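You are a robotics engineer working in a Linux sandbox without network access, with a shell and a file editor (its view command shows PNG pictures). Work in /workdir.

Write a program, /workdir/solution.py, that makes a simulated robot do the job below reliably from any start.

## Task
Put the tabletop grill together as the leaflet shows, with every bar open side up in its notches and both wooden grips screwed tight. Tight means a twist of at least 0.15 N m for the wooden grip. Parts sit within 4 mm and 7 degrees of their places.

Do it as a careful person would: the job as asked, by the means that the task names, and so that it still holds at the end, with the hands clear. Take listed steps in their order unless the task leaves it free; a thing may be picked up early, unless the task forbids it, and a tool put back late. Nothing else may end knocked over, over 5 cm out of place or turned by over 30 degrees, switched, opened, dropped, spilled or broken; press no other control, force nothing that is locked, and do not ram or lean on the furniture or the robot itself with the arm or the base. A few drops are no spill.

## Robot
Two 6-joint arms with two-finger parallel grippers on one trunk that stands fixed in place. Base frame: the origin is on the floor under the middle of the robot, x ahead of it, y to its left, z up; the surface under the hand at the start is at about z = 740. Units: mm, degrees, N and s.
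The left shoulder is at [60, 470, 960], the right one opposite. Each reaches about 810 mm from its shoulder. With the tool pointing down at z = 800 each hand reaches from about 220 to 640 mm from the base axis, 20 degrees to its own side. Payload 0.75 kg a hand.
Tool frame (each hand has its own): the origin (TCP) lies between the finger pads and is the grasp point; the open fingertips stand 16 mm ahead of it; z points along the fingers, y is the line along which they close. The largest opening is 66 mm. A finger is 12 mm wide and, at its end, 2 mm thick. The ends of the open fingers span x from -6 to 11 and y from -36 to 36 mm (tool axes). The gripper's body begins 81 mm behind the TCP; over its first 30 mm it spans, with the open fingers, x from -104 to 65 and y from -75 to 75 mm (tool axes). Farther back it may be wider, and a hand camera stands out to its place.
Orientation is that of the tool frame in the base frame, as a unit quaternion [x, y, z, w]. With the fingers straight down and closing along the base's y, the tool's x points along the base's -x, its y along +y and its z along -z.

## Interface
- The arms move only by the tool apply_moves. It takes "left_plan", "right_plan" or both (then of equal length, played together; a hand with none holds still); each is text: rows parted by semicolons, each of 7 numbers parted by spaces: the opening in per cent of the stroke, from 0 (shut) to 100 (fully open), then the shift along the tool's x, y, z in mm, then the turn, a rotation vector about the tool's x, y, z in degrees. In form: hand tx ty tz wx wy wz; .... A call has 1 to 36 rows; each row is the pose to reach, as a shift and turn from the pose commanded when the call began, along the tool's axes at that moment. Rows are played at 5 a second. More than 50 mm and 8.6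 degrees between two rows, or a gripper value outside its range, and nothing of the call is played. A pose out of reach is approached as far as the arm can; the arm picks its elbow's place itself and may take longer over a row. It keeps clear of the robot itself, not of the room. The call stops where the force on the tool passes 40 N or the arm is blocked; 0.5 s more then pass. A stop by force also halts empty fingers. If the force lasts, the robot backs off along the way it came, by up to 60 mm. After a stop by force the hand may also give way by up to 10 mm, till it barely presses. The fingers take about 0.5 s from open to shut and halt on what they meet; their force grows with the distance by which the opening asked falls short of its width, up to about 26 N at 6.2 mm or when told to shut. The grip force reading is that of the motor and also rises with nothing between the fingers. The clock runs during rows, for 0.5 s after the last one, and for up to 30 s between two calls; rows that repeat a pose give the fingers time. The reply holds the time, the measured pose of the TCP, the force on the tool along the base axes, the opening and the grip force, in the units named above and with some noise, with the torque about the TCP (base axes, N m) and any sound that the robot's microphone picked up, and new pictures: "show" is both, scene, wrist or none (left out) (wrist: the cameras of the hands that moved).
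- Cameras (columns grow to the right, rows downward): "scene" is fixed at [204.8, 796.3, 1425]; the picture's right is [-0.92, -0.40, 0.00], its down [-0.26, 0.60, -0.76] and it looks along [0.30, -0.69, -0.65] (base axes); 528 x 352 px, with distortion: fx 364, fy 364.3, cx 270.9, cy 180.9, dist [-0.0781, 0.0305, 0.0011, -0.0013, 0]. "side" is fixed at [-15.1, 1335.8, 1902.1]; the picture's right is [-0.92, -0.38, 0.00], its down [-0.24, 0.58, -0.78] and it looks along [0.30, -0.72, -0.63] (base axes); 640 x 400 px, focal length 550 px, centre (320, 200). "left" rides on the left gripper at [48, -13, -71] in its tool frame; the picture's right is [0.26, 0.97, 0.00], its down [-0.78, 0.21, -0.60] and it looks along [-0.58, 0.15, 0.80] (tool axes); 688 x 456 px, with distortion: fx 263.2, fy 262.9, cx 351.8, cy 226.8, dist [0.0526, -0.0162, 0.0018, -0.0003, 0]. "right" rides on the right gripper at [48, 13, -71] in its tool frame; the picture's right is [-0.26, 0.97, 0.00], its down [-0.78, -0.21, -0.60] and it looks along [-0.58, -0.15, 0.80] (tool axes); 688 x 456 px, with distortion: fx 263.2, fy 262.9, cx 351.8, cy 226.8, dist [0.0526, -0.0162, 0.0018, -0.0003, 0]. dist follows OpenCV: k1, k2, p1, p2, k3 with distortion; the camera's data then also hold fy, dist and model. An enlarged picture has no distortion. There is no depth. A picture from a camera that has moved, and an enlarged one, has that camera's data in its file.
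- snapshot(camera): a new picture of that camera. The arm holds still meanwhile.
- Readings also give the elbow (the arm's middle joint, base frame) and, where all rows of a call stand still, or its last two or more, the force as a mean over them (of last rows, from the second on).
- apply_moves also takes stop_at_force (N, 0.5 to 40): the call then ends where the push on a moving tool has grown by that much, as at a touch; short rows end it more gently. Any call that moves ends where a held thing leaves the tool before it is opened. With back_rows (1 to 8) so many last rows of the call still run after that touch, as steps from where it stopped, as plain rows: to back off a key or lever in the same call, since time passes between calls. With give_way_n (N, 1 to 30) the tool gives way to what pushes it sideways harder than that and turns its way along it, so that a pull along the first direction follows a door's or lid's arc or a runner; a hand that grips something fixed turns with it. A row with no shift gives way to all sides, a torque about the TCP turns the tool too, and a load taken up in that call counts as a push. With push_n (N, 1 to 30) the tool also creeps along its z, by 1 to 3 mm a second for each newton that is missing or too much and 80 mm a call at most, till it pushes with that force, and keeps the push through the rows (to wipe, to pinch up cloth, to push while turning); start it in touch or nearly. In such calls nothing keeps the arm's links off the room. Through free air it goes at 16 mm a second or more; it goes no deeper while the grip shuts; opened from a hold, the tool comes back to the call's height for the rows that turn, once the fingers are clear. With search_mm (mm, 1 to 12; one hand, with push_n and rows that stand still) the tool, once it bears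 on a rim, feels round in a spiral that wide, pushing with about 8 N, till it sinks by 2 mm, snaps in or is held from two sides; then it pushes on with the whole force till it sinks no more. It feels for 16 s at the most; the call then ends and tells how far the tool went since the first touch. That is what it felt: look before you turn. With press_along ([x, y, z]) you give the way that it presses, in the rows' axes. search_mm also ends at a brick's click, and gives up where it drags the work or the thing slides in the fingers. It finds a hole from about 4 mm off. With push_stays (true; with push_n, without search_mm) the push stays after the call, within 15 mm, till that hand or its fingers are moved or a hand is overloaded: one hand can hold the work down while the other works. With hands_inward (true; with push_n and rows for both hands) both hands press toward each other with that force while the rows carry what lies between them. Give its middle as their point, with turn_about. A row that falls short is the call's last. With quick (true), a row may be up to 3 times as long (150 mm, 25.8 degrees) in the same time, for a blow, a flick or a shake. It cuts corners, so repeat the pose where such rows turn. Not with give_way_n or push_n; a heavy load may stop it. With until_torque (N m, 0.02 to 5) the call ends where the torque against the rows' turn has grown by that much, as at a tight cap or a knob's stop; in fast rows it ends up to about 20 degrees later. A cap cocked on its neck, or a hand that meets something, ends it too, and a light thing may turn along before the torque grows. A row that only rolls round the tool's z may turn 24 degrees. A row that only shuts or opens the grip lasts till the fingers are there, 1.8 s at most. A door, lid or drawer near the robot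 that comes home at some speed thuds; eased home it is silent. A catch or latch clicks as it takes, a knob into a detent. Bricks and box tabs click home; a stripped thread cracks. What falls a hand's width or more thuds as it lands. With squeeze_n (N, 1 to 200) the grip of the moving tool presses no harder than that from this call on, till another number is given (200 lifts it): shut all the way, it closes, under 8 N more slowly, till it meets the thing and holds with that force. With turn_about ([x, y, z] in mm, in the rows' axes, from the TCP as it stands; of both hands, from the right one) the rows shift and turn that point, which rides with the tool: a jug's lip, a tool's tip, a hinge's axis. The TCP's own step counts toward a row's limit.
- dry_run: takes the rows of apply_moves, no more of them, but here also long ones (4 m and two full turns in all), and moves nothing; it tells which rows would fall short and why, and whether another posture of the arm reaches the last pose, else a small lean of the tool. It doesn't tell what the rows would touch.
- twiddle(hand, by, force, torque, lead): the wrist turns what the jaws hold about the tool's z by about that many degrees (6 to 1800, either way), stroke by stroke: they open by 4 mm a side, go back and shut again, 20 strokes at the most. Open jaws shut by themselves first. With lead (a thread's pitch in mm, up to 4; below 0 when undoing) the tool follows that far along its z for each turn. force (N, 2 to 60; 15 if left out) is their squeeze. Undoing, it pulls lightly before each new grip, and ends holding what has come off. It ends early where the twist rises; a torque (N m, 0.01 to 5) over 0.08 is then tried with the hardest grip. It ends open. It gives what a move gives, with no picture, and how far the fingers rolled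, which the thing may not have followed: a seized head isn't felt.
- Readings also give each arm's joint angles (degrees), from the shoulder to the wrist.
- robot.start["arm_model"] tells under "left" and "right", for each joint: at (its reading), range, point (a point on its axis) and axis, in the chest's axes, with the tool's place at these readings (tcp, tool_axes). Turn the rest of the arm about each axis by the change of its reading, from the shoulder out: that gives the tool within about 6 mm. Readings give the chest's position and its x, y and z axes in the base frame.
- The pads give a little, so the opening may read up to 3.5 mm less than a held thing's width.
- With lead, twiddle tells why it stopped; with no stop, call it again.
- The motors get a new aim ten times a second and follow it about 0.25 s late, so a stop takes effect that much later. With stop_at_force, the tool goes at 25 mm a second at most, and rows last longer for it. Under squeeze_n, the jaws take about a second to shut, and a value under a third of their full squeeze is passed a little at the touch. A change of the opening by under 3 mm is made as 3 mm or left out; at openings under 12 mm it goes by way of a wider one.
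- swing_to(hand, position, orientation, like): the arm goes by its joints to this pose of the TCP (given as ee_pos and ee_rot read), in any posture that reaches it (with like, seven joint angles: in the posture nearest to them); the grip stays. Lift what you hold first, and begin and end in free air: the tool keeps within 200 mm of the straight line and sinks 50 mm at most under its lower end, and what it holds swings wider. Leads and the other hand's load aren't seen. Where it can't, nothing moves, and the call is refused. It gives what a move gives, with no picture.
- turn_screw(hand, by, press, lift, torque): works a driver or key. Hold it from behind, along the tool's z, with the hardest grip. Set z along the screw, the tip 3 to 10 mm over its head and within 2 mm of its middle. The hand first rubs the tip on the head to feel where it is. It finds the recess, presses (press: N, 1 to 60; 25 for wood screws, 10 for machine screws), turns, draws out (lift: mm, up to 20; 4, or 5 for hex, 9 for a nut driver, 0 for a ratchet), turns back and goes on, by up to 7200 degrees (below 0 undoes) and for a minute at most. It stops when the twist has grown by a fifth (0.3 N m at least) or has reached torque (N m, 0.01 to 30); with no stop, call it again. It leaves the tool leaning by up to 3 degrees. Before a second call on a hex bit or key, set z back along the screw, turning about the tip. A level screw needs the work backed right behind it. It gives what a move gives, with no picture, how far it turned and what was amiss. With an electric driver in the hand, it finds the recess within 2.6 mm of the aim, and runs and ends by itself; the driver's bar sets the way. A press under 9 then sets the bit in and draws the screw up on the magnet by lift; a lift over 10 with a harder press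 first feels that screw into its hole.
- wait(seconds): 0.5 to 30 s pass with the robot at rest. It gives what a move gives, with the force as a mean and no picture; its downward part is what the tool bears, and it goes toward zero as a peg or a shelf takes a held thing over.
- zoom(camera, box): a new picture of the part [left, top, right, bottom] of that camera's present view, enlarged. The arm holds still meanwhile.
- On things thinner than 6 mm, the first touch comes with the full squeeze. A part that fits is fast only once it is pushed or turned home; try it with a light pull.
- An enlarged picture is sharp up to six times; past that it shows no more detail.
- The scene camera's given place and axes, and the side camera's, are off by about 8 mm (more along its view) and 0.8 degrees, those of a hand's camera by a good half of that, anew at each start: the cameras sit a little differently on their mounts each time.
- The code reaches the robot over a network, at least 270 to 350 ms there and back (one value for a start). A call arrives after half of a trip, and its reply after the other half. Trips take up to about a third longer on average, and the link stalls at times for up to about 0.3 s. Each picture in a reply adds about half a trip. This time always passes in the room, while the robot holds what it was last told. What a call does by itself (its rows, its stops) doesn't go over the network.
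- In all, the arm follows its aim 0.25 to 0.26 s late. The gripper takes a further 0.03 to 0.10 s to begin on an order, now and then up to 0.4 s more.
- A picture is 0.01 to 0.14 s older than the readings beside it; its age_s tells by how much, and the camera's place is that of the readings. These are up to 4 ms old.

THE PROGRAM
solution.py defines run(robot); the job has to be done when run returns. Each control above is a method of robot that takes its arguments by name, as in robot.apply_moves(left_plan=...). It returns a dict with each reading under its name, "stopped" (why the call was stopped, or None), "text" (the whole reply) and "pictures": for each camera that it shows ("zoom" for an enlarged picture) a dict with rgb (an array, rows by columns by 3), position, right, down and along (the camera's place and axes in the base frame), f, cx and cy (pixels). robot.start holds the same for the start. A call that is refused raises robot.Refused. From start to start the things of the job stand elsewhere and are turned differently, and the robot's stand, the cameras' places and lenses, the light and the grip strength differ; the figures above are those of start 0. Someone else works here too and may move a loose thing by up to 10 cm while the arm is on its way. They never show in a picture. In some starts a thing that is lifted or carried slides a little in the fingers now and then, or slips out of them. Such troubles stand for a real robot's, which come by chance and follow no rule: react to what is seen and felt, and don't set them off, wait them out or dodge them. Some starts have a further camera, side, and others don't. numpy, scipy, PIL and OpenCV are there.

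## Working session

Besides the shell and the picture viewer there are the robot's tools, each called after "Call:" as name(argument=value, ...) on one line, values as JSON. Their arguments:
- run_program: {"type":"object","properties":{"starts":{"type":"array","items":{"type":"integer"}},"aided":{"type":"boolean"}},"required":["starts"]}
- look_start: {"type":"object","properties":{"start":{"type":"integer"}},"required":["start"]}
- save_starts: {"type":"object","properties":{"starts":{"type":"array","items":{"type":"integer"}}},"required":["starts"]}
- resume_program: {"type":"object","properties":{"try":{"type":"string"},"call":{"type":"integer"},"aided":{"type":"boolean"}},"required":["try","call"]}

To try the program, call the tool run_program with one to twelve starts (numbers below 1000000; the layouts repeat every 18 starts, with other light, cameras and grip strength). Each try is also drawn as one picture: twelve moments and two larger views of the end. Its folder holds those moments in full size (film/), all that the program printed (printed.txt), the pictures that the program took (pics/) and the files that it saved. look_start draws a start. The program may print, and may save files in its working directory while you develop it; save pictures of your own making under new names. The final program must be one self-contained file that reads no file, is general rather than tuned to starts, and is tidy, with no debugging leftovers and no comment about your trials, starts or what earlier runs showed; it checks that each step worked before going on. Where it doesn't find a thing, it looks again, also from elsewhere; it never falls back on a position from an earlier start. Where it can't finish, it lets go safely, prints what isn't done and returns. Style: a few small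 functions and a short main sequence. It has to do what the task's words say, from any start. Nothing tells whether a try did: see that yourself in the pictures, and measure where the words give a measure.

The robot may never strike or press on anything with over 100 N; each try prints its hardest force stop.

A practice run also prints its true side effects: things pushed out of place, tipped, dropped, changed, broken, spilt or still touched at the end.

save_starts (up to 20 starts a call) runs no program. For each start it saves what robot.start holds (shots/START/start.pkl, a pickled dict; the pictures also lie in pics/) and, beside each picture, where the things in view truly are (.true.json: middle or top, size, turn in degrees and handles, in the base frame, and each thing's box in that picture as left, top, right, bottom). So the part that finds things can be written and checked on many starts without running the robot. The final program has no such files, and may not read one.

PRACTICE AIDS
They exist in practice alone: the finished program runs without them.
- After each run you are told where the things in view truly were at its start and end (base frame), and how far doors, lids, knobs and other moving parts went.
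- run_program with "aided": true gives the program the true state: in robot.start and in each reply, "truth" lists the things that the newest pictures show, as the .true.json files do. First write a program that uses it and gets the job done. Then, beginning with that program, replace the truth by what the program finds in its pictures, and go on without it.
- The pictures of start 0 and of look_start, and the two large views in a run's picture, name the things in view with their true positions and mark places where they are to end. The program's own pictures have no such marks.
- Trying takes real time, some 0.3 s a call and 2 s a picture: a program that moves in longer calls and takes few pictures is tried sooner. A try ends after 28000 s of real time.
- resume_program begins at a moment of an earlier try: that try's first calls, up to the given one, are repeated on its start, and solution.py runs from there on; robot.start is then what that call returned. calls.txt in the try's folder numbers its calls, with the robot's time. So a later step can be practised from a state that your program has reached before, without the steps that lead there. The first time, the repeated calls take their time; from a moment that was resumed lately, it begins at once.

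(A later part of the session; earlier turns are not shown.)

Call:
run_program(starts=[72,73,75,77,81,82,85,87], aided=true)

```text
start 72: the program ran to its end; ended at 2457 s after 1437 calls; force stops 3, the hardest at 52 N; side effects: br bar5 is still touched; picture: runs/025_start72/film.png
truly, at the start (base frame, mm): grill firebox middle [519.0, 34.0, 787.0], turned -177.0 degrees; grill bar middle [562.0, 484.0, 761.0], turned -105.0 degrees; grill bar middle [554.0, 455.0, 761.0], turned -105.0 degrees; grill bar middle [546.0, 426.0, 761.0], turned -105.0 degrees; grill bar middle [538.0, 397.0, 761.0], turned -105.0 degrees; grill bar middle [530.0, 368.0, 761.0], turned -105.0 degrees; grill bar middle [522.0, 339.0, 761.0], turned -105.0 degrees; grill bar middle [514.0, 310.0, 761.0], turned -105.0 degrees; notched bearer middle [517.0, -157.0, 766.0], turned -6.0 degrees; notched bearer middle [513.0, -195.0, 766.0], turned -6.0 degrees; grease gutter middle [509.0, -237.0, 756.0], turned -6.0 degrees; coal pan middle [441.0, -308.0, 767.0], turned -6.0 degrees; grease cup middle [569.0, -317.0, 765.0], turned -96.0 degrees; wooden grip middle [628.0, -298.0, 773.0], turned -96.0 degrees; wooden grip middle [623.0, -348.0, 773.0], turned -96.0 degrees; grill bar board middle [538.0, 397.0, 751.0], turned -105.0 degrees
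truly, at the end (base frame, mm): grill firebox middle [425.0, 90.0, 787.0], turned -101.0 degrees; grill bar middle [562.0, 484.0, 761.0], turned -105.0 degrees; grill bar middle [554.0, 455.0, 761.0], turned -105.0 degrees; grill bar middle [546.0, 426.0, 761.0], turned -105.0 degrees; grill bar middle [538.0, 397.0, 761.0], turned -105.0 degrees; grill bar middle [530.0, 368.0, 761.0], turned -105.0 degrees; grill bar middle [426.0, -3.0, 851.0], turned -101.0 degrees; grill bar middle [514.0, 310.0, 761.0], turned -105.0 degrees; notched bearer middle [491.0, 77.0, 831.0], turned 79.0 degrees; notched bearer middle [393.0, 96.0, 831.0], turned 79.0 degrees; grease gutter middle [377.0, 70.0, 825.0], turned -101.0 degrees; coal pan middle [443.0, 88.0, 808.0], turned 79.0 degrees; grease cup middle [348.0, 106.0, 776.0], turned -29.0 degrees; wooden grip middle [379.0, -218.0, 773.0], turned -6.0 degrees; wooden grip middle [421.0, 466.0, 765.0], turned -25.0 degrees; grill parts board middle [506.0, -255.0, 750.0], turned -96.0 degrees
A step failed: stopped in row 1 (right hand): the force on the tool passed its limit at 40 N (the readings are from after the stop); the commanded pose is now the measured one
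A step failed: dropped for practice
A step failed: dropped for practice
A step failed: dropped for practice
A step failed: no room for the grasp
A step failed: the fingers shut to 0.0 mm on the grease gutter
A step failed: the fingers shut to 0.0 mm on the grease gutter
A step failed: stopped in row 4 (right hand): the held thing left the tool; the commanded pose is now the measured one
A step failed: the grease gutter has moved
A step failed: the fingers shut to 0.0 mm on the grease gutter
A step failed: no grease gutter can be brought to its place
A step failed: no grease gutter can be brought to its place
A step failed: stopped in row 1 (right hand): the force on the tool passed its limit at 40 N (the readings are from after the stop); the commanded pose is now the measured one
A step failed: the bearer does not go in
A step failed: dropped for practice
A step failed: the fingers shut to 10.4 mm on the bearer
A step failed: the bar does not go in
A step failed: the bar does not go in
A step failed: the bar does not go in
A step failed: stopped in row 5 (left hand): the held thing left the tool; the commanded pose is now the measured one
A step failed: the bar does not go in
A step failed: the bar does not go in
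A step failed: the bar does not go in
A step failed: the bar does not go in
A step failed: the bar does not go in
A step failed: the bar does not go in
A step failed: the bar does not go in
aborted by the development hooks

start 73: the program ran to its end; ended at 1933 s after 968 calls; force stops 1, the hardest at 40 N; side effects: none; picture: runs/025_start73/film.png
truly, at the start (base frame, mm): grill firebox middle [405.0, -66.0, 787.0], turned -93.0 degrees; grill bar middle [391.0, 364.0, 761.0], turned -99.0 degrees; grill bar middle [386.0, 335.0, 761.0], turned -99.0 degrees; grill bar middle [381.0, 305.0, 761.0], turned -99.0 degrees; grill bar middle [376.0, 275.0, 761.0], turned -99.0 degrees; grill bar middle [371.0, 246.0, 761.0], turned -99.0 degrees; grill bar middle [367.0, 216.0, 761.0], turned -99.0 degrees; grill bar middle [362.0, 187.0, 761.0], turned -99.0 degrees; notched bearer middle [400.0, -301.0, 766.0], turned 0.0 degrees; notched bearer middle [400.0, -339.0, 766.0], turned 0.0 degrees; grease gutter middle [442.0, -376.0, 756.0], turned -177.0 degrees; coal pan middle [281.0, -472.0, 767.0], turned -1.0 degrees; grease cup middle [475.0, -441.0, 765.0], turned 38.0 degrees; wooden grip middle [525.0, -430.0, 773.0], turned -90.0 degrees; wooden grip middle [525.0, -480.0, 773.0], turned -90.0 degrees; grill parts board middle [400.0, -395.0, 750.0], turned -90.0 degrees
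truly, at the end (base frame, mm): grill firebox middle [403.0, -65.0, 787.0], turned -92.0 degrees; grill bar middle [418.0, -156.0, 845.0], turned 88.0 degrees; grill bar middle [426.0, 24.0, 845.0], turned 88.0 degrees; grill bar middle [425.0, -6.0, 845.0], turned -92.0 degrees; grill bar middle [422.0, -36.0, 845.0], turned 88.0 degrees; grill bar middle [422.0, -66.0, 845.0], turned 88.0 degrees; grill bar middle [419.0, -96.0, 845.0], turned -92.0 degrees; grill bar middle [419.0, -126.0, 845.0], turned -92.0 degrees; notched bearer middle [371.0, -64.0, 830.0], turned 88.0 degrees; notched bearer middle [471.0, -68.0, 830.0], turned -92.0 degrees; grease gutter middle [334.0, -63.0, 826.0], turned -92.0 degrees; coal pan middle [422.0, -66.0, 808.0], turned 87.0 degrees; grease cup middle [325.0, -61.0, 776.0], turned -144.0 degrees; wooden grip middle [410.0, 103.0, 784.0], turned -48.0 degrees; wooden grip middle [369.0, 75.0, 773.0], turned 106.0 degrees; grill parts board middle [400.0, -395.0, 750.0], turned -90.0 degrees
A step failed: dropped for practice
A step failed: stopped in row 1 (right hand): the force on the tool passed its limit at 40 N (the readings are from after the stop); the commanded pose is now the measured one
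A step failed: dropped for practice
A step failed: no room for the grasp
A step failed: dropped for practice
A step failed: dropped for practice
A step failed: the wooden grip does not go in
A step failed: the fingers shut to 0.0 mm on the wooden grip
A step failed: no wooden grip can be brought to its place
A step failed: no wooden grip can be brought to its place
A step failed: no wooden grip can be brought to its place
Not done: wooden grip

start 75: the program ran to its end; ended at 1328 s after 665 calls; force stops 0; side effects: none; picture: runs/025_start75/film.png
truly, at the start (base frame, mm): grill firebox middle [616.0, 85.0, 787.0], turned -90.0 degrees; grill bar middle [500.0, 546.0, 755.0], turned 69.0 degrees; grill bar middle [523.0, 483.0, 761.0], turned -97.0 degrees; grill bar middle [520.0, 453.0, 761.0], turned -97.0 degrees; grill bar middle [516.0, 424.0, 761.0], turned -97.0 degrees; grill bar middle [513.0, 394.0, 761.0], turned -97.0 degrees; grill bar middle [509.0, 364.0, 761.0], turned -97.0 degrees; grill bar middle [506.0, 334.0, 761.0], turned -97.0 degrees; notched bearer middle [542.0, -154.0, 766.0], turned -2.0 degrees; notched bearer middle [540.0, -192.0, 766.0], turned -2.0 degrees; grease gutter middle [539.0, -234.0, 756.0], turned -2.0 degrees; coal pan middle [463.0, -353.0, 767.0], turned 139.0 degrees; grease cup middle [604.0, -310.0, 765.0], turned -92.0 degrees; wooden grip middle [724.0, -276.0, 754.0], turned 169.0 degrees; wooden grip middle [661.0, -337.0, 773.0], turned -92.0 degrees; grill parts board middle [539.0, -248.0, 750.0], turned -92.0 degrees
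truly, at the end (base frame, mm): grill firebox middle [436.0, 76.0, 787.0], turned -93.0 degrees; grill bar middle [448.0, -31.0, 839.0], turned -94.0 degrees; grill bar middle [523.0, 484.0, 761.0], turned -97.0 degrees; grill bar middle [519.0, 454.0, 761.0], turned -97.0 degrees; grill bar middle [516.0, 424.0, 761.0], turned -97.0 degrees; grill bar middle [512.0, 395.0, 761.0], turned -97.0 degrees; grill bar middle [509.0, 365.0, 761.0], turned -97.0 degrees; grill bar middle [506.0, 335.0, 761.0], turned -97.0 degrees; notched bearer middle [542.0, -154.0, 766.0], turned -2.0 degrees; notched bearer middle [540.0, -192.0, 766.0], turned -2.0 degrees; grease gutter middle [535.0, -173.0, 764.0], turned -2.0 degrees; coal pan middle [453.0, 75.0, 808.0], turned -92.0 degrees; grease cup middle [357.0, 79.0, 776.0], turned -55.0 degrees; wooden grip middle [724.0, -276.0, 754.0], turned 169.0 degrees; wooden grip middle [587.0, 274.0, 765.0], turned -35.0 degrees; grill parts board middle [538.0, -248.0, 750.0], turned -92.0 degrees
A step failed: no wooden grip can be brought to its place
A step failed: no wooden grip can be brought to its place
A step failed: no wooden grip can be brought to its place
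A step failed: no wooden grip can be brought to its place
A step failed: no wooden grip can be brought to its place
A step failed: no wooden grip can be brought to its place
A step failed: no wooden grip can be brought to its place
A step failed: dropped for practice
A step failed: no grease gutter can be brought to its place
A step failed: no grease gutter can be brought to its place
A step failed: no grease gutter can be brought to its place
A step failed: no bearer can be brought to its place
A step failed: no bearer can be brought to its place
A step failed: no bearer can be brought to its place
A step failed: no bearer can be brought to its place
A step failed: the fingers shut to 0.5 mm on the bar
A step failed: the fingers shut to 0.0 mm on the bar
A step failed: the bar has moved
A step failed: the fingers shut to 0.0 mm on the bar
A step failed: the fingers shut to 0.5 mm on the bar
A step failed: the fingers shut to 0.5 mm on the bar
A step failed: the fingers shut to 0.5 mm on the bar
A step failed: the fingers shut to 0.5 mm on the bar
A step failed: the fingers shut to 0.5 mm on the bar
A step failed: the fingers shut to 0.0 mm on the bar
A step failed: the bar has moved
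A step failed: the fingers shut to 0.5 mm on the bar
aborted by the development hooks

start 77: the program ran to its end; ended at 1520 s after 790 calls; force stops 0; side effects: none; picture: runs/025_start77/film.png
truly, at the start (base frame, mm): grill firebox middle [405.0, 139.0, 787.0], turned -91.0 degrees; grill bar middle [465.0, 566.0, 761.0], turned -96.0 degrees; grill bar middle [462.0, 536.0, 761.0], turned -96.0 degrees; grill bar middle [459.0, 506.0, 761.0], turned -96.0 degrees; grill bar middle [455.0, 477.0, 761.0], turned -96.0 degrees; grill bar middle [452.0, 447.0, 761.0], turned -96.0 degrees; grill bar middle [449.0, 417.0, 761.0], turned -96.0 degrees; grill bar middle [446.0, 387.0, 761.0], turned -96.0 degrees; notched bearer middle [407.0, -106.0, 766.0], turned -1.0 degrees; notched bearer middle [406.0, -144.0, 766.0], turned -1.0 degrees; grease gutter middle [406.0, -186.0, 756.0], turned -1.0 degrees; coal pan middle [300.0, -304.0, 767.0], turned 36.0 degrees; grease cup middle [461.0, -295.0, 765.0], turned 4.0 degrees; wooden grip middle [530.0, -236.0, 773.0], turned -91.0 degrees; wooden grip middle [530.0, -286.0, 773.0], turned -91.0 degrees; grill parts board middle [406.0, -200.0, 750.0], turned -91.0 degrees
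truly, at the end (base frame, mm): grill firebox middle [319.0, 143.0, 787.0], turned -89.0 degrees; grill bar middle [337.0, 54.0, 845.0], turned -89.0 degrees; grill bar middle [338.0, 84.0, 845.0], turned -89.0 degrees; grill bar middle [337.0, 114.0, 845.0], turned -89.0 degrees; grill bar middle [336.0, 144.0, 845.0], turned 91.0 degrees; grill bar middle [336.0, 174.0, 845.0], turned -89.0 degrees; grill bar middle [336.0, 204.0, 845.0], turned -89.0 degrees; grill bar middle [336.0, 234.0, 845.0], turned -89.0 degrees; notched bearer middle [287.0, 143.0, 830.0], turned 91.0 degrees; notched bearer middle [387.0, 144.0, 830.0], turned 91.0 degrees; grease gutter middle [248.0, 143.0, 826.0], turned -90.0 degrees; coal pan middle [337.0, 145.0, 808.0], turned -90.0 degrees; grease cup middle [240.0, 142.0, 776.0], turned 159.0 degrees; wooden grip middle [321.0, -25.0, 784.0], turned -27.0 degrees; wooden grip middle [317.0, 311.0, 784.0], turned 6.0 degrees; grill bar board middle [455.0, 476.0, 751.0], turned -96.0 degrees
A step failed: dropped for practice
A step failed: dropped for practice
A step failed: dropped for practice
A step failed: the wooden grip does not go in
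The grill is put together.

start 81: the program ran to its end; ended at 1846 s after 889 calls; force stops 0; side effects: none; picture: runs/025_start81/film.png
truly, at the start (base frame, mm): grill firebox middle [415.0, -10.0, 787.0], turned -90.0 degrees; grill bar middle [499.0, 453.0, 746.0], turned -78.0 degrees; grill bar middle [455.0, 375.0, 761.0], turned -87.0 degrees; grill bar middle [456.0, 345.0, 761.0], turned -87.0 degrees; grill bar middle [458.0, 315.0, 761.0], turned -87.0 degrees; grill bar middle [460.0, 285.0, 761.0], turned -87.0 degrees; grill bar middle [462.0, 255.0, 761.0], turned -87.0 degrees; grill bar middle [464.0, 225.0, 761.0], turned -87.0 degrees; notched bearer middle [395.0, -257.0, 766.0], turned -2.0 degrees; notched bearer middle [394.0, -295.0, 766.0], turned -2.0 degrees; grease gutter middle [392.0, -337.0, 756.0], turned -2.0 degrees; coal pan middle [330.0, -413.0, 767.0], turned -2.0 degrees; grease cup middle [458.0, -413.0, 765.0], turned -92.0 degrees; wooden grip middle [516.0, -390.0, 773.0], turned -92.0 degrees; wooden grip middle [514.0, -440.0, 773.0], turned -92.0 degrees; grill parts board middle [392.0, -351.0, 750.0], turned -92.0 degrees
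truly, at the end (base frame, mm): grill firebox middle [415.0, -11.0, 787.0], turned -90.0 degrees; grill bar middle [433.0, 80.0, 846.0], turned 90.0 degrees; grill bar middle [433.0, -100.0, 846.0], turned 90.0 degrees; grill bar middle [434.0, -70.0, 846.0], turned -90.0 degrees; grill bar middle [433.0, -40.0, 846.0], turned -90.0 degrees; grill bar middle [433.0, -10.0, 846.0], turned -90.0 degrees; grill bar middle [433.0, 20.0, 846.0], turned -90.0 degrees; grill bar middle [433.0, 50.0, 846.0], turned 90.0 degrees; notched bearer middle [483.0, -10.0, 830.0], turned 90.0 degrees; notched bearer middle [383.0, -10.0, 830.0], turned 90.0 degrees; grease gutter middle [344.0, -10.0, 826.0], turned -90.0 degrees; coal pan middle [433.0, -10.0, 808.0], turned -90.0 degrees; grease cup middle [337.0, -10.0, 776.0], turned 92.0 degrees; wooden grip middle [415.0, 157.0, 784.0], turned -60.0 degrees; wooden grip middle [415.0, -179.0, 784.0], turned -144.0 degrees; grill parts board middle [392.0, -351.0, 750.0], turned -92.0 degrees
A step failed: dropped for practice
A step failed: the hand does not get over the bar
A step failed: dropped for practice
A step failed: dropped for practice
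The grill is put together.

start 82: the program ran to its end; ended at 1693 s after 929 calls; force stops 0; side effects: none; picture: runs/025_start82/film.png
truly, at the start (base frame, mm): grill firebox middle [557.0, 84.0, 787.0], turned -91.0 degrees; grill bar middle [606.0, 511.0, 761.0], turned -96.0 degrees; grill bar middle [603.0, 481.0, 761.0], turned -96.0 degrees; grill bar middle [600.0, 451.0, 761.0], turned -96.0 degrees; grill bar middle [596.0, 422.0, 761.0], turned -96.0 degrees; grill bar middle [593.0, 392.0, 761.0], turned -96.0 degrees; grill bar middle [590.0, 362.0, 761.0], turned -96.0 degrees; grill bar middle [586.0, 332.0, 761.0], turned -96.0 degrees; notched bearer middle [543.0, -160.0, 766.0], turned 3.0 degrees; notched bearer middle [546.0, -198.0, 766.0], turned 3.0 degrees; grease gutter middle [548.0, -240.0, 756.0], turned 3.0 degrees; coal pan middle [493.0, -321.0, 767.0], turned 3.0 degrees; grease cup middle [620.0, -309.0, 765.0], turned -87.0 degrees; wooden grip middle [676.0, -281.0, 773.0], turned -87.0 degrees; wooden grip middle [674.0, -348.0, 762.0], turned 135.0 degrees; grill bar board middle [596.0, 422.0, 751.0], turned -96.0 degrees
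truly, at the end (base frame, mm): grill firebox middle [442.0, 67.0, 787.0], turned -87.0 degrees; grill bar middle [465.0, -23.0, 845.0], turned -87.0 degrees; grill bar middle [464.0, 7.0, 845.0], turned -87.0 degrees; grill bar middle [455.0, 157.0, 845.0], turned -87.0 degrees; grill bar middle [458.0, 127.0, 845.0], turned -87.0 degrees; grill bar middle [460.0, 67.0, 845.0], turned -87.0 degrees; grill bar middle [458.0, 97.0, 845.0], turned -87.0 degrees; grill bar middle [462.0, 37.0, 845.0], turned -87.0 degrees; notched bearer middle [510.0, 70.0, 830.0], turned 93.0 degrees; notched bearer middle [410.0, 65.0, 830.0], turned 93.0 degrees; grease gutter middle [373.0, 65.0, 826.0], turned 93.0 degrees; coal pan middle [461.0, 69.0, 808.0], turned 92.0 degrees; grease cup middle [363.0, 65.0, 776.0], turned -109.0 degrees; wooden grip middle [435.0, 235.0, 784.0], turned -98.0 degrees; wooden grip middle [450.0, -100.0, 784.0], turned -111.0 degrees
A step failed: no wooden grip can be brought to its place
A step failed: no wooden grip can be brought to its place
A step failed: no wooden grip can be brought to its place
A step failed: no wooden grip can be brought to its place
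A step failed: stopped in row 5 (right hand): the held thing left the tool; the commanded pose is now the measured one
A step failed: dropped for practice
A step failed: dropped for practice
A step failed: dropped for practice
The grill is put together.

start 85: the program ran to its end; ended at 1822 s after 952 calls; force stops 0; side effects: none; picture: runs/025_start85/film.png
truly, at the start (base frame, mm): grill firebox middle [405.0, -68.0, 787.0], turned -88.0 degrees; grill bar middle [341.0, 355.0, 761.0], turned -83.0 degrees; grill bar middle [345.0, 326.0, 761.0], turned -83.0 degrees; grill bar middle [349.0, 296.0, 761.0], turned -83.0 degrees; grill bar middle [352.0, 266.0, 761.0], turned -83.0 degrees; grill bar middle [356.0, 236.0, 761.0], turned -83.0 degrees; grill bar middle [360.0, 207.0, 761.0], turned -83.0 degrees; grill bar middle [364.0, 177.0, 761.0], turned -83.0 degrees; notched bearer middle [371.0, -306.0, 766.0], turned 3.0 degrees; notched bearer middle [372.0, -344.0, 766.0], turned 3.0 degrees; grease gutter middle [374.0, -386.0, 756.0], turned 3.0 degrees; coal pan middle [318.0, -466.0, 767.0], turned 3.0 degrees; grease cup middle [446.0, -457.0, 765.0], turned -87.0 degrees; wooden grip middle [517.0, -408.0, 762.0], turned 139.0 degrees; wooden grip middle [504.0, -479.0, 773.0], turned -87.0 degrees; grill bar board middle [352.0, 266.0, 751.0], turned -83.0 degrees
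truly, at the end (base frame, mm): grill firebox middle [405.0, -68.0, 787.0], turned -88.0 degrees; grill bar middle [424.0, -128.0, 845.0], turned 92.0 degrees; grill bar middle [425.0, -158.0, 845.0], turned -88.0 degrees; grill bar middle [422.0, -38.0, 845.0], turned 92.0 degrees; grill bar middle [419.0, 22.0, 845.0], turned 92.0 degrees; grill bar middle [420.0, -8.0, 845.0], turned -88.0 degrees; grill bar middle [424.0, -68.0, 845.0], turned -88.0 degrees; grill bar middle [425.0, -98.0, 845.0], turned -88.0 degrees; notched bearer middle [373.0, -69.0, 830.0], turned 92.0 degrees; notched bearer middle [473.0, -66.0, 830.0], turned -88.0 degrees; grease gutter middle [333.0, -69.0, 826.0], turned -88.0 degrees; coal pan middle [423.0, -67.0, 808.0], turned 92.0 degrees; grease cup middle [327.0, -70.0, 776.0], turned -111.0 degrees; wooden grip middle [411.0, -235.0, 784.0], turned -51.0 degrees; wooden grip middle [399.0, 100.0, 784.0], turned -43.0 degrees; grill parts board middle [374.0, -402.0, 750.0], turned -87.0 degrees
A step failed: dropped for practice
A step failed: dropped for practice
The grill is put together.

start 87: the program ran to its end; ended at 1782 s after 901 calls; force stops 1, the hardest at 44 N; side effects: none; picture: runs/025_start87/film.png
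truly, at the start (base frame, mm): grill firebox middle [465.0, -10.0, 787.0], turned -90.0 degrees; grill bar middle [555.0, 444.0, 752.0], turned 91.0 degrees; grill bar middle [458.0, 397.0, 761.0], turned -99.0 degrees; grill bar middle [453.0, 367.0, 761.0], turned -99.0 degrees; grill bar middle [448.0, 337.0, 761.0], turned -99.0 degrees; grill bar middle [444.0, 308.0, 761.0], turned -99.0 degrees; grill bar middle [439.0, 278.0, 761.0], turned -99.0 degrees; grill bar middle [435.0, 249.0, 761.0], turned -99.0 degrees; notched bearer middle [443.0, -257.0, 766.0], turned 3.0 degrees; notched bearer middle [445.0, -295.0, 766.0], turned 3.0 degrees; grease gutter middle [447.0, -337.0, 756.0], turned 3.0 degrees; coal pan middle [360.0, -444.0, 767.0], turned 177.0 degrees; grease cup middle [518.0, -408.0, 765.0], turned -87.0 degrees; wooden grip middle [574.0, -380.0, 773.0], turned -87.0 degrees; wooden grip middle [576.0, -475.0, 756.0], turned 172.0 degrees; grill bar board middle [448.0, 337.0, 751.0], turned -99.0 degrees
truly, at the end (base frame, mm): grill firebox middle [427.0, -3.0, 787.0], turned -102.0 degrees; grill bar middle [463.0, 81.0, 845.0], turned 78.0 degrees; grill bar middle [457.0, 52.0, 845.0], turned -102.0 degrees; grill bar middle [451.0, 22.0, 845.0], turned -102.0 degrees; grill bar middle [445.0, -7.0, 845.0], turned -102.0 degrees; grill bar middle [438.0, -36.0, 845.0], turned -102.0 degrees; grill bar middle [433.0, -66.0, 845.0], turned 78.0 degrees; grill bar middle [426.0, -95.0, 845.0], turned -102.0 degrees; notched bearer middle [493.0, -17.0, 830.0], turned 78.0 degrees; notched bearer middle [395.0, 4.0, 830.0], turned 78.0 degrees; grease gutter middle [359.0, 13.0, 826.0], turned -102.0 degrees; coal pan middle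 [444.0, -5.0, 808.0], turned 78.0 degrees; grease cup middle [350.0, 13.0, 776.0], turned 56.0 degrees; wooden grip middle [462.0, 162.0, 784.0], turned -114.0 degrees; wooden grip middle [392.0, -167.0, 784.0], turned -126.0 degrees; grill parts board middle [448.0, -351.0, 750.0], turned -87.0 degrees
A step failed: dropped for practice
A step failed: stopped in row 1 (right hand): the force on the tool passed its limit at 44 N (the readings are from after the stop); the commanded pose is now the measured one
A step failed: the fingers shut to 1.5 mm on the bar
A step failed: no room for the grasp
A step failed: stopped in row 6 (left hand): the held thing left the tool; the commanded pose is now the measured one
A step failed: the bar does not go in
The grill is put together.
```

```bash
cd /workdir; grep -vE "  see |    move|nudge|  held|  text|  roll" runs/025_start75/log.txt | cut -c1-190 | head -150
```

```text
[  26    47]   hunt firebox0 23 c=[619.4  88.1 787.5] yaw=-89.9 tilt=0.0
[  26    47]   hunt rack2 16 c=[513.5 398.  756. ] yaw=173.7 tilt=0.0
[  26    47]   hunt rack2 6 c=[517.3 423.5 751. ] yaw=173.6 tilt=0.0
[  26    47]   hunt board1 20 c=[ 543.2 -247.   762.5] yaw=-1.7 tilt=0.0
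[  26    47]   hunt board1 36 c=[ 542.9 -247.2  749.8] yaw=-1.8 tilt=0.0
[  26    47]   hunt bearer6 2 c=[ 544.9 -191.2  766.1] yaw=-1.8 tilt=0.3
[  26    47]   hunt bearer7 1 c=[ 546.1 -153.2  766.3] yaw=-1.8 tilt=0.3
[  26    47]   hunt bar8 7 c=[511.1 365.8 761.6] yaw=173.6 tilt=1.1
[  26    47]   hunt bar9 6 c=[507.7 335.8 760.9] yaw=173.6 tilt=0.9
[  26    47]   hunt bar10 5 c=[513.9 394.1 759.3] yaw=173.6 tilt=0.6
[  26    47]   hunt bar11 4 c=[517.2 424.2 760. ] yaw=173.7 tilt=0.1
[  26    47]   hunt bar12 3 c=[523.6 482.  760.8] yaw=173.2 tilt=1.2
[  26    47]   hunt bar13 2 c=[520.3 451.7 760.9] yaw=173.6 tilt=0.4
[  26    47]   hunt bar14 1 lost
[  26    47]   hunt grip15 2 c=[ 665.6 -337.5  773.7] yaw=-1.9 tilt=0.1
[  26    47]   hunt grip16 1 lost
[  26    47] FIND pan3 (np.float64(542.9047249391441), np.float64(-247.1502485276758))
[  26    47] FIND cup4 (np.float64(542.9047249391441), np.float64(-247.1502485276758))
[  26    47] FIND gutter5 (np.float64(542.9047249391441), np.float64(-247.1502485276758))
[  26    47] FIND bar14 (np.float64(517.2345433833218), np.float64(422.8688754607682))
[  26    47] FIND grip16 (np.float64(542.3281831272292), np.float64(-248.0817616183759))
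[  29    81]   hunt pan3 1 lost
[  29    81]   hunt cup4 1 lost
[  29    81]   hunt gutter5 1 lost
[  29    81]   hunt bar14 8 lost
[  29    81]   hunt grip16 3 lost
[  29    81]   hunt pan3 3 c=[ 467.2 -354.   767.8] yaw=139.0 tilt=0.8
[  29    81] VERIFY pan3 [ 466.99 -353.93  749.06] 1.0
[  36    97]   hunt pan3 7 c=[ 466.9 -353.9  767.9] yaw=139.2 tilt=0.2
[  36    97] verified True c=[ 466.9 -353.9  767.9] yaw=139.2 tilt=0.2
[  36    97]   hunt cup4 3 c=[ 608.5 -310.7  764.9] yaw=-13.8 tilt=0.1
[  36    97] VERIFY cup4 [ 608.53 -310.74  747.93] 1.0
[  42   116]   hunt cup4 11 c=[ 609.2 -310.8  765.3] yaw=10.5 tilt=0.1
[  42   116] verified True c=[ 609.2 -310.8  765.3] yaw=10.5 tilt=0.1
[  42   116]   hunt gutter5 3 c=[ 543.  -234.2  756.2] yaw=-1.8 tilt=0.3
[  42   116] VERIFY gutter5 [ 542.98 -234.19  747.92] 1.0
[  48   136]   hunt gutter5 13 c=[ 543.1 -234.1  757.1] yaw=-1.7 tilt=0.4
[  48   136] verified True c=[ 543.1 -234.1  757.1] yaw=-1.7 tilt=0.4
[  48   136]   hunt bar14 3 lost
[  48   136]   hunt grip16 3 c=[ 729.1 -275.2  753.5] yaw=81.9 tilt=89.9
[  48   136] VERIFY grip16 [ 723.95 -299.64  753.48] 0.0
[  54   160]   hunt grip16 11 c=[ 728.6 -275.1  754.2] yaw=85.5 tilt=89.9
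[  54   160] verified True c=[ 728.6 -275.1  754.2] yaw=85.5 tilt=89.9
[  57   172]   hunt bar14 8 lost
[  57   172]   hunt bar14 3 lost
[  60   179]   hunt bar14 8 lost
[  60   179]   hunt bar14 3 c=[502.6 557.9 750.9] yaw=164.2 tilt=179.8
[  60   179] VERIFY bar14 [502.65 557.96 757.49] -1.0
[  66   194]   hunt bar14 15 c=[499.9 546.2 754.6] yaw=159.5 tilt=5.5
[  66   194] verified True c=[499.9 546.2 754.6] yaw=159.5 tilt=5.5
[  66   194] FOUND firebox0 c=[619.1  85.5 787.5] yaw=-90.1 tilt=0.0
[  66   194] FOUND board1 c=[ 542.6 -248.   749.7] yaw=-1.8 tilt=0.0
[  66   194] FOUND rack2 c=[517.3 423.3 751. ] yaw=173.6 tilt=0.0
[  66   194] FOUND pan3 c=[ 467.1 -353.9  767.5] yaw=139.2 tilt=0.1
[  66   194] FOUND cup4 c=[ 609.  -310.3  765.4] yaw=10.5 tilt=0.1
[  66   194] FOUND gutter5 c=[ 543.1 -234.   757.1] yaw=-1.8 tilt=0.3
[  66   194] FOUND bearer6 c=[ 544.4 -191.9  766.8] yaw=-1.8 tilt=0.1
[  66   194] FOUND bearer7 c=[ 545.6 -153.9  766.8] yaw=-1.8 tilt=0.2
[  66   194] FOUND bar8 c=[510.9 364.5 762.5] yaw=173.3 tilt=0.8
[  66   194] FOUND bar9 c=[507.6 334.7 762. ] yaw=173.4 tilt=1.2
[  66   194] FOUND bar10 c=[514.4 394.8 758.8] yaw=173.6 tilt=0.3
[  66   194] FOUND bar11 c=[517.4 423.7 761.7] yaw=173.6 tilt=0.9
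[  66   194] FOUND bar12 c=[524.  482.9 761.4] yaw=173.5 tilt=1.3
[  66   194] FOUND bar13 c=[520.8 452.8 761.5] yaw=173.7 tilt=0.8
[  66   194] FOUND bar14 c=[499.9 546.2 754.6] yaw=159.5 tilt=5.5
[  66   194] FOUND grip15 c=[ 665.4 -337.   774.4] yaw=-1.9 tilt=0.1
[  66   194] FOUND grip16 c=[ 728.6 -274.9  754.5] yaw=93.9 tilt=89.9
[  66   194] left [-1.43  0.12 -0.01  3.46 -0.51  1.65  0.08 -0.02  0.    0.06 -0.23  0.52  0.14 -0.04 -0.38  1.84  1.1  -7.33]
[  66   194] right [-0.1  -0.18 -0.04  1.12 -2.   -2.94  0.01  0.15 -0.   -2.2  -2.97  0.57  0.07  0.01  0.03  1.87 -1.71  6.01]
[  66   194] edge 345.39327578106406
[  66   194] DRAG [-75. -53.] [619.07  85.51] -90.1 to [580.82  93.42] -82.3
[  86   237]   hunt firebox0 5 c=[582.5  99.7 787.5] yaw=-80.1 tilt=0.0
[  86   237] relocated firebox0 c=[582.5  99.7 787.5] yaw=-80.1 tilt=0.0
[  86   237] DRAGGED [582.51  99.66] -80.1 short 511.57331525872115
[  86   237] DRAG [  0. -53.] [582.51  99.66] -80.1 to [526.75  78.42] -78.2
[ 111   274]   hunt firebox0 5 c=[519.1  74.4 787.5] yaw=-76.8 tilt=0.0
[ 111   274] relocated firebox0 c=[519.1  74.4 787.5] yaw=-76.8 tilt=0.0
[ 111   274] DRAGGED [519.07  74.39] -76.8 short 231.59000379837494
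[ 111   274] DRAG [  0. -53.] [519.07  74.39] -76.8 to [475.46  89.  ] -80.9
[ 131   304]   hunt firebox0 5 c=[476.2  90.6 787.5] yaw=-81.0 tilt=0.0
[ 131   304] relocated firebox0 c=[476.2  90.6 787.5] yaw=-81.0 tilt=0.0
[ 131   304] DRAGGED [476.2   90.58] -81.0 short 103.11287498603127
[ 131   304] DRAG [-120.5   47.5] [476.2   90.58] -81.0 to [497.96  79.44] -91.5
[ 151   337]   hunt firebox0 5 c=[495.5  80.4 787.5] yaw=-89.7 tilt=0.0
[ 151   337] relocated firebox0 c=[495.5  80.4 787.5] yaw=-89.7 tilt=0.0
[ 151   337] DRAGGED [495.53  80.35] -89.7 short 81.92911325149674
[ 151   337] DRAG [-120.5  -12.5] [495.53  80.35] -89.7 to [508.45  79.65] -94.9
[ 166   362]   hunt firebox0 5 c=[506.5  80.  787.5] yaw=-93.1 tilt=0.0
[ 166   362] relocated firebox0 c=[506.5  80.  787.5] yaw=-93.1 tilt=0.0
[ 166   362] DRAGGED [506.53  80.02] -93.1 short 99.4646978583321
[ 166   362] DRAG [  0. -53.] [506.53  80.02] -93.1 to [446.55  80.45] -92.6
[ 185   395]   hunt firebox0 5 c=[438.9  75.1 787.5] yaw=-92.0 tilt=0.0
[ 185   395] relocated firebox0 c=[438.9  75.1 787.5] yaw=-92.0 tilt=0.0
[ 185   395] DRAGGED [438.91  75.07] -92.0 short 0.0
[ 185   395] route grip15 21.7 right [  0. -25.   0.  -2.   0. -29.] relay [444.  53. 790.] 1.0
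[ 185   395] route grip16 inf left [  0.  -0.   0.   4.   0. -37.] goal
[ 185   395] pick grip15 c=[ 665.3 -336.9  774.4] yaw=-1.9 tilt=0.1
[ 199   416] picked w 26.3 [ 0.   -0.85  0.    0.13  0.    0.62]
[ 199   416] lower grip15
[ 206   433] insert grip15 c=[443.1  52.  815. ] yaw=48.4 tilt=1.9
[ 212   440] inserted 0.0 grip15 [-0.01 -0.34  0.48  1.07  1.05  0.01]
[ 212   440] let_go c=[443.9  54.5 815. ] yaw=48.9 tilt=0.3
[ 219   448]   hunt grip15 2 c=[443.7  54.5 814.8] yaw=48.5 tilt=0.0
[ 219   448] relocated grip15 c=[443.7  54.5 814.8] yaw=48.5 tilt=0.0
[ 219   448] PUT grip15 c=[443.7  54.5 814.8] yaw=48.5 tilt=0.0
[ 219   448] route grip15 11.1 left [  0.  -0.   0.   4.   0. -37.] relay [590. 274. 740.] 1.0
[ 219   448] route grip16 inf left [  0.  -0.   0.   4.   0. -37.] goal
[ 219   448] pick grip15 c=[443.7  54.5 814.8] yaw=48.5 tilt=0.0
[ 234   477] picked w 26.3 [ 0.   -0.39  0.   -0.92  0.   -3.41]
[ 234   477] lower grip15
[ 242   493] insert grip15 c=[586.8 278.4 766.2] yaw=-21.9 tilt=0.5
[ 248   500] inserted -0.0 grip15 [ 0.05 -0.06 -0.18 -0.09  0.25 -0.03]
[ 248   500] let_go c=[589.8 274.8 765. ] yaw=-21.9 tilt=0.1
[ 255   508]   hunt grip15 2 c=[589.7 274.4 765.2] yaw=-21.7 tilt=0.1
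[ 255   508] relocated grip15 c=[589.7 274.4 765.2] yaw=-21.7 tilt=0.1
[ 255   508] PUT grip15 c=[589.7 274.4 765.2] yaw=-21.7 tilt=0.1
[ 255   508] route grip15 0.8 left [  0.  -0.   0.   4.   0. -37.] goal
[ 255   508] route grip16 inf left [  0.  -0.   0.   4.   0. -37.] goal
[ 255   508] route grip16 inf left [  0.  -0.   0.   4.   0. -37.] goal
[ 255   508] TROUBLE no wooden grip can be brought to its place
[ 255   508] route grip16 inf left [  0.  -0.   0.   4.   0. -37.] goal
[ 255   508] TROUBLE no wooden grip can be brought to its place
[ 255   508] route grip16 inf left [  0.  -0.   0.   4.   0. -37.] goal
[ 255   508] TROUBLE no wooden grip can be brought to its place
[ 255   508] route grip16 inf left [  0.  -0.   0.   4.   0. -37.] goal
[ 255   508] TROUBLE no wooden grip can be brought to its place
[ 255   508] route grip16 inf left [  0.  -0.   0.   4.   0. -37.] goal
[ 255   508] TROUBLE no wooden grip can be brought to its place
[ 255   508] route grip16 inf left [  0.  -0.   0.   4.   0. -37.] goal
[ 255   508] TROUBLE no wooden grip can be brought to its place
[ 255   508] route grip16 inf left [  0.  -0.   0.   4.   0. -37.] goal
[ 255   508] TROUBLE no wooden grip can be brought to its place
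[ 255   508] route cup4 3.3 right [  0.  24.   0.   3.   0. -21.] goal
[ 255   508] route pan3 6.7 right [  0.  40.   0.   0.   0. -23.] goal
[ 255   508] pick pan3 c=[ 467.2 -354.   767.4] yaw=139.2 tilt=0.1
[ 267   529] picked w 5.7 [ 0.   -0.32  0.    0.49  0.    0.39]
[ 267   529] lower pan3
[ 275   550] insert pan3 c=[454.8  69.  816.1] yaw=-92.7 tilt=1.1 seat0 [-0.78 -0.76 -0.37  5.85 -1.73  7.38]
[ 282   558] inserted -0.3 pan3 [ 0.04  0.31  0.32 -0.64 -0.16 -0.33]
[ 282   558] let_go c=[456.4  75.1 808.4] yaw=-92.0 tilt=0.3 seat0 [ 0.04  0.31  0.32 -0.64 -0.16 -0.33]
[ 289   566]   hunt pan3 2 c=[456.1  74.8 808.3] yaw=-92.0 tilt=0.1 seat0 [ 0.03 -0.1   0.36 -0.27 -0.47 -0.45]
[ 289   566] relocated pan3 c=[456.1  74.8 808.3] yaw=-92.0 tilt=0.1 seat0 [ 0.03 -0.1   0.36 -0.27 -0.47 -0.45]
[ 289   566] PUT pan3 c=[456.1  74.8 808.3] yaw=-92.0 tilt=0.1 seat0 [ 0.03 -0.1   0.36 -0.27 -0.47 -0.45]
[ 289   566] INSPECT
[ 295   576] route cup4 3.3 right [  0.  24.   0.   3.   0. -21.] goal
[ 295   576] pick cup4 c=[ 609.  -310.3  765.4] yaw=10.5 tilt=0.1
[ 308   598] picked w 32.8 [ 0.   -0.37  0.   -0.7   0.   -0.68]
[ 308   598] lower cup4
[ 316   616] insert cup4 c=[360.3  76.4 788.8] yaw=-167.4 tilt=0.5 seat0 [ 0.21 -0.49 -0.03  0.9   2.01 12.79]
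[ 325   626] inserted 0.1 cup4 [-0.06  0.12 -0.   -1.   -0.07  0.06]
```

Call:
save_starts(starts=[72,73,75,77,81,82,85,87])

```text
shots/72: start.pkl, pics/000_scene.true.json, pics/000_right.true.json, pics/000_left.true.json, pics/000_side.true.json
shots/73: start.pkl, pics/000_scene.true.json, pics/000_right.true.json, pics/000_left.true.json, pics/000_side.true.json
shots/75: start.pkl, pics/000_scene.true.json, pics/000_right.true.json, pics/000_left.true.json, pics/000_side.true.json
shots/77: start.pkl, pics/000_scene.true.json, pics/000_right.true.json, pics/000_left.true.json, pics/000_side.true.json
shots/81: start.pkl, pics/000_scene.true.json, pics/000_right.true.json, pics/000_left.true.json, pics/000_side.true.json
shots/82: start.pkl, pics/000_scene.true.json, pics/000_right.true.json, pics/000_left.true.json, pics/000_side.true.json
shots/85: start.pkl, pics/000_scene.true.json, pics/000_right.true.json, pics/000_left.true.json, pics/000_side.true.json
shots/87: start.pkl, pics/000_scene.true.json, pics/000_right.true.json, pics/000_left.true.json, pics/000_side.true.json
```

```bash
cd /workdir && grep -vE "  see |    move|nudge|  held|  text|  roll|route grip16|relocated|let_go|insert " runs/025_start75/log.txt | awk '{n=substr($0,2,4)+0} n>=325' | cut -c1-150 | head -100
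```

```text
[ 325   626] inserted 0.1 cup4 [-0.06  0.12 -0.   -1.   -0.07  0.06]
[ 332   634]   hunt cup4 2 c=[360.2  77.6 776.2] yaw=-167.4 tilt=0.4 seat0 [ 0.29 -0.23 -0.03  0.67  0.82  0.17]
[ 332   634] PUT cup4 c=[360.2  77.6 776.2] yaw=-167.4 tilt=0.4 seat0 [ 0.29 -0.23 -0.03  0.67  0.82  0.17]
[ 332   634] INSPECT
[ 338   646] route gutter5 3.2 right [  0. -16.   0.  20.  10.  -7.] goal
[ 338   646] pick gutter5 c=[ 543.2 -233.9  756.5] yaw=-1.8 tilt=0.2
[ 354   670] picked w 1.0 [ 0.   -0.2   0.    4.06  0.    1.97]
[ 354   670] lower gutter5
[ 355   673] DROPPING gutter5 c=[ 539.8 -189.   818.9] yaw=8.0 tilt=0.9
[ 358   677]    truth grease gutter [535.0, -173.0, 764.0] -2.0 32
[ 358   677] TROUBLE dropped for practice
[ 361   682] FIND gutter5 (np.float64(539.5839051243162), np.float64(-188.51475927712946))
[ 365   689]   hunt gutter5 1 lost
[ 365   689]   hunt gutter5 3 c=[ 539.8 -170.   771.6] yaw=-1.4 tilt=94.5
[ 365   689] VERIFY gutter5 [ 540.09 -161.8   772.21] -0.08
[ 371   702]   hunt gutter5 11 c=[ 540.3 -167.2  766.5] yaw=-1.8 tilt=98.0
[ 371   702] verified True c=[ 540.3 -167.2  766.5] yaw=-1.8 tilt=98.0
[ 371   702] route gutter5 inf left [  0. -40.   0.  40. -10.  -9.] goal
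[ 371   702] TROUBLE no grease gutter can be brought to its place
[ 371   702] route gutter5 inf left [  0. -40.   0.  40. -10.  -9.] goal
[ 371   702] TROUBLE no grease gutter can be brought to its place
[ 371   702] route gutter5 inf left [  0. -40.   0.  40. -10.  -9.] goal
[ 371   702] TROUBLE no grease gutter can be brought to its place
[ 371   702] INSPECT
[ 377   717] INSPECT
[ 383   727] INSPECT
[ 389   735] route bearer6 inf left [  0. -40.   0.  30.   0. -17.] goal
[ 389   735] route bearer7 inf left [  0. -40.   0.  30.   0. -17.] goal
[ 389   735] TROUBLE no bearer can be brought to its place
[ 389   735] route bearer6 inf left [  0. -40.   0.  30.   0. -17.] goal
[ 389   735] route bearer7 inf left [  0. -40.   0.  30.   0. -17.] goal
[ 389   735] TROUBLE no bearer can be brought to its place
[ 389   735] route bearer6 inf left [  0. -40.   0.  30.   0. -17.] goal
[ 389   735] route bearer7 inf left [  0. -40.   0.  30.   0. -17.] goal
[ 389   735] TROUBLE no bearer can be brought to its place
[ 389   735] route bearer6 inf left [  0. -40.   0.  30.   0. -17.] goal
[ 389   735] route bearer7 inf left [  0. -40.   0.  30.   0. -17.] goal
[ 389   735] TROUBLE no bearer can be brought to its place
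[ 389   735] INSPECT
[ 395   747] INSPECT
[ 401   755] INSPECT
[ 407   764] route bar8 6.7 left [  0.  24.   0.   0.   0. -10.] goal
[ 407   764] route bar9 5.9 left [  0.  16.   0. -30.   0. -10.] goal
[ 407   764] route bar10 15.0 left [  0.  16.   0. -20.  -7. -11.] goal
[ 407   764] route bar11 7.1 left [  0.  16.   0. -30.   0. -10.] goal
[ 407   764] route bar12 5.9 left [  0. -16.   0.  30.   0. -10.] goal
[ 407   764] route bar13 13.7 left [  0.  16.   0.   0.   0. -10.] goal
[ 407   764] route bar14 3.3 left [  0.  24.   0.   0.   0. -10.] goal
[ 407   764] pick bar14 c=[500.2 546.1 753.7] yaw=159.5 tilt=5.5
[ 419   788] picked w 15.3 [ 0.   -0.23  0.   -0.81  0.   -1.04]
[ 419   788] lower bar14
[ 433   813] inserted -5.3 bar14 [ 0.16  0.23  0.13 -0.65  0.09 -5.31]
[ 440   821]   hunt bar14 2 c=[452.7 -12.  845.2] yaw=178.7 tilt=2.9 seat6 [-2.89 -0.28  1.04  0.17 -3.81 -1.4 ]
[ 440   821] PUT bar14 c=[452.7 -12.  845.2] yaw=178.7 tilt=2.9 seat6 [-2.89 -0.28  1.04  0.17 -3.81 -1.4 ]
[ 440   821] route bar8 19.9 left [  0.  16.   0. -20.   7. -11.] goal
[ 440   821] route bar9 17.1 left [  0. -24.   0.  20.  -7. -11.] goal
[ 440   821] route bar10 21.8 left [  0. -24.   0.  20.  -7. -11.] goal
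[ 440   821] route bar11 21.3 left [  0. -24.   0.  20.  -7. -11.] goal
[ 440   821] route bar12 18.9 left [  0.  16.   0. -20.   7. -11.] goal
[ 440   821] route bar13 19.9 left [  0.  16.   0. -20.   7. -11.] goal
[ 440   821] route bar14 3.4 right [  0.  16.   0. -15.   0. -10.] goal
[ 440   821] pick bar14 c=[452.7 -12.  845.2] yaw=178.7 tilt=2.9 seat6 [-2.89 -0.28  1.04  0.17 -3.81 -1.4 ]
[ 456   864] TROUBLE the fingers shut to 0.5 mm on the bar
[ 456   864] FIND bar14 (np.float64(452.74676706096545), np.float64(-13.86885366623059))
[ 459   868]   hunt bar14 8 c=[453.1  -7.7 847.4] yaw=-0.2 tilt=2.2 seat6 [-0.71 -2.05  2.2   0.37  8.18  0.74]
[ 459   868] route bar8 inf left [  0. -40.   0.  30.   0. -11.] goal
[ 459   868] route bar9 inf left [  0. -40.   0.  30.   0. -11.] goal
[ 459   868] route bar10 inf left [  0. -40.   0.  30.   0. -11.] goal
[ 459   868] route bar11 inf left [  0. -40.   0.  30.   0. -11.] goal
[ 459   868] route bar12 inf left [  0. -40.   0.  30.   0. -11.] goal
[ 459   868] route bar13 inf left [  0. -40.   0.  30.   0. -11.] goal
[ 459   868] route bar14 3.6 right [  0. -16.   0.  15.   0. -10.] goal
[ 459   868] pick bar14 c=[453.1  -7.7 847.4] yaw=-0.2 tilt=2.2 seat6 [-0.71 -2.05  2.2   0.37  8.18  0.74]
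[ 475   902] TROUBLE the fingers shut to 0.0 mm on the bar
[ 475   902] FIND bar14 (np.float64(453.44175625222215), np.float64(-0.9790025262578947))
[ 478   908]   hunt bar14 8 c=[453.8  16.  846.7] yaw=-0.2 tilt=1.2 seat5 [ 1.12 -0.33  2.15 -0.13  2.26  0.07]
[ 478   908] route bar8 7.8 left [  0.  24.   0.   0.   0. -10.] goal
[ 478   908] route bar9 7.0 left [  0. -16.   0.  30.   0. -10.] goal
[ 478   908] route bar10 17.4 left [ 0. -0.  0.  0.  0. -8.] relay [460. 164. 840.] 1.0
[ 478   908] route bar11 7.7 left [  0.  24.   0.   0.   0. -10.] goal
[ 478   908] route bar12 7.8 left [  0.  24.   0.   0.   0. -10.] goal
[ 478   908] route bar13 8.1 left [  0.  16.   0. -30.   0. -10.] goal
[ 478   908] route bar14 4.6 left [  0.  24.   0.   0.   0. -10.] goal
[ 478   908] pick bar14 c=[453.8  16.  846.7] yaw=-0.2 tilt=1.2 seat5 [ 1.12 -0.33  2.15 -0.13  2.26  0.07]
[ 486   933]   hunt bar14 1 c=[456.1   2.4 849.4] yaw=-0.1 tilt=5.9 seat5 [ -5.94   0.15   2.3    2.74 -12.12   2.75]
[ 486   933] TROUBLE the bar has moved
[ 486   933] route bar8 17.1 left [  0.  24.   0.   0.   7. -11.] goal
[ 486   933] route bar9 17.1 left [  0. -24.   0.  20.  -7. -11.] goal
[ 486   933] route bar10 25.5 left [  0. -16.   0.  20.  -7. -11.] goal
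[ 486   933] route bar11 19.0 left [  0.  24.   0.   0.   7. -11.] goal
[ 486   933] route bar12 16.1 left [  0.  24.   0.   0.   7. -11.] goal
[ 486   933] route bar13 19.0 left [  0.  24.   0.   0.   7. -11.] goal
[ 486   933] route bar14 6.5 left [  0.  24.   0. -15.   0. -10.] goal
[ 486   933] pick bar14 c=[456.1   2.4 849.4] yaw=-0.1 tilt=5.9 seat5 [ -5.94   0.15   2.3    2.74 -12.12   2.75]
[ 498   959] TROUBLE the fingers shut to 0.0 mm on the bar
[ 498   959] FIND bar14 (np.float64(455.5106771804531), np.float64(1.3640867078490369))
[ 501   963]   hunt bar14 8 c=[453.6   5.6 847.2] yaw=-0.3 tilt=1.1 seat5 [ 0.42  1.    2.11  0.04 -8.72  0.5 ]
[ 501   963] route bar8 15.1 left [  0.  24.   0.   0.   7. -11.] goal
[ 501   963] route bar9 15.1 left [  0. -24.   0.  20.  -7. -11.] goal
[ 501   963] route bar10 19.4 left [  0.  24.   0.   0.   7. -11.] goal
```

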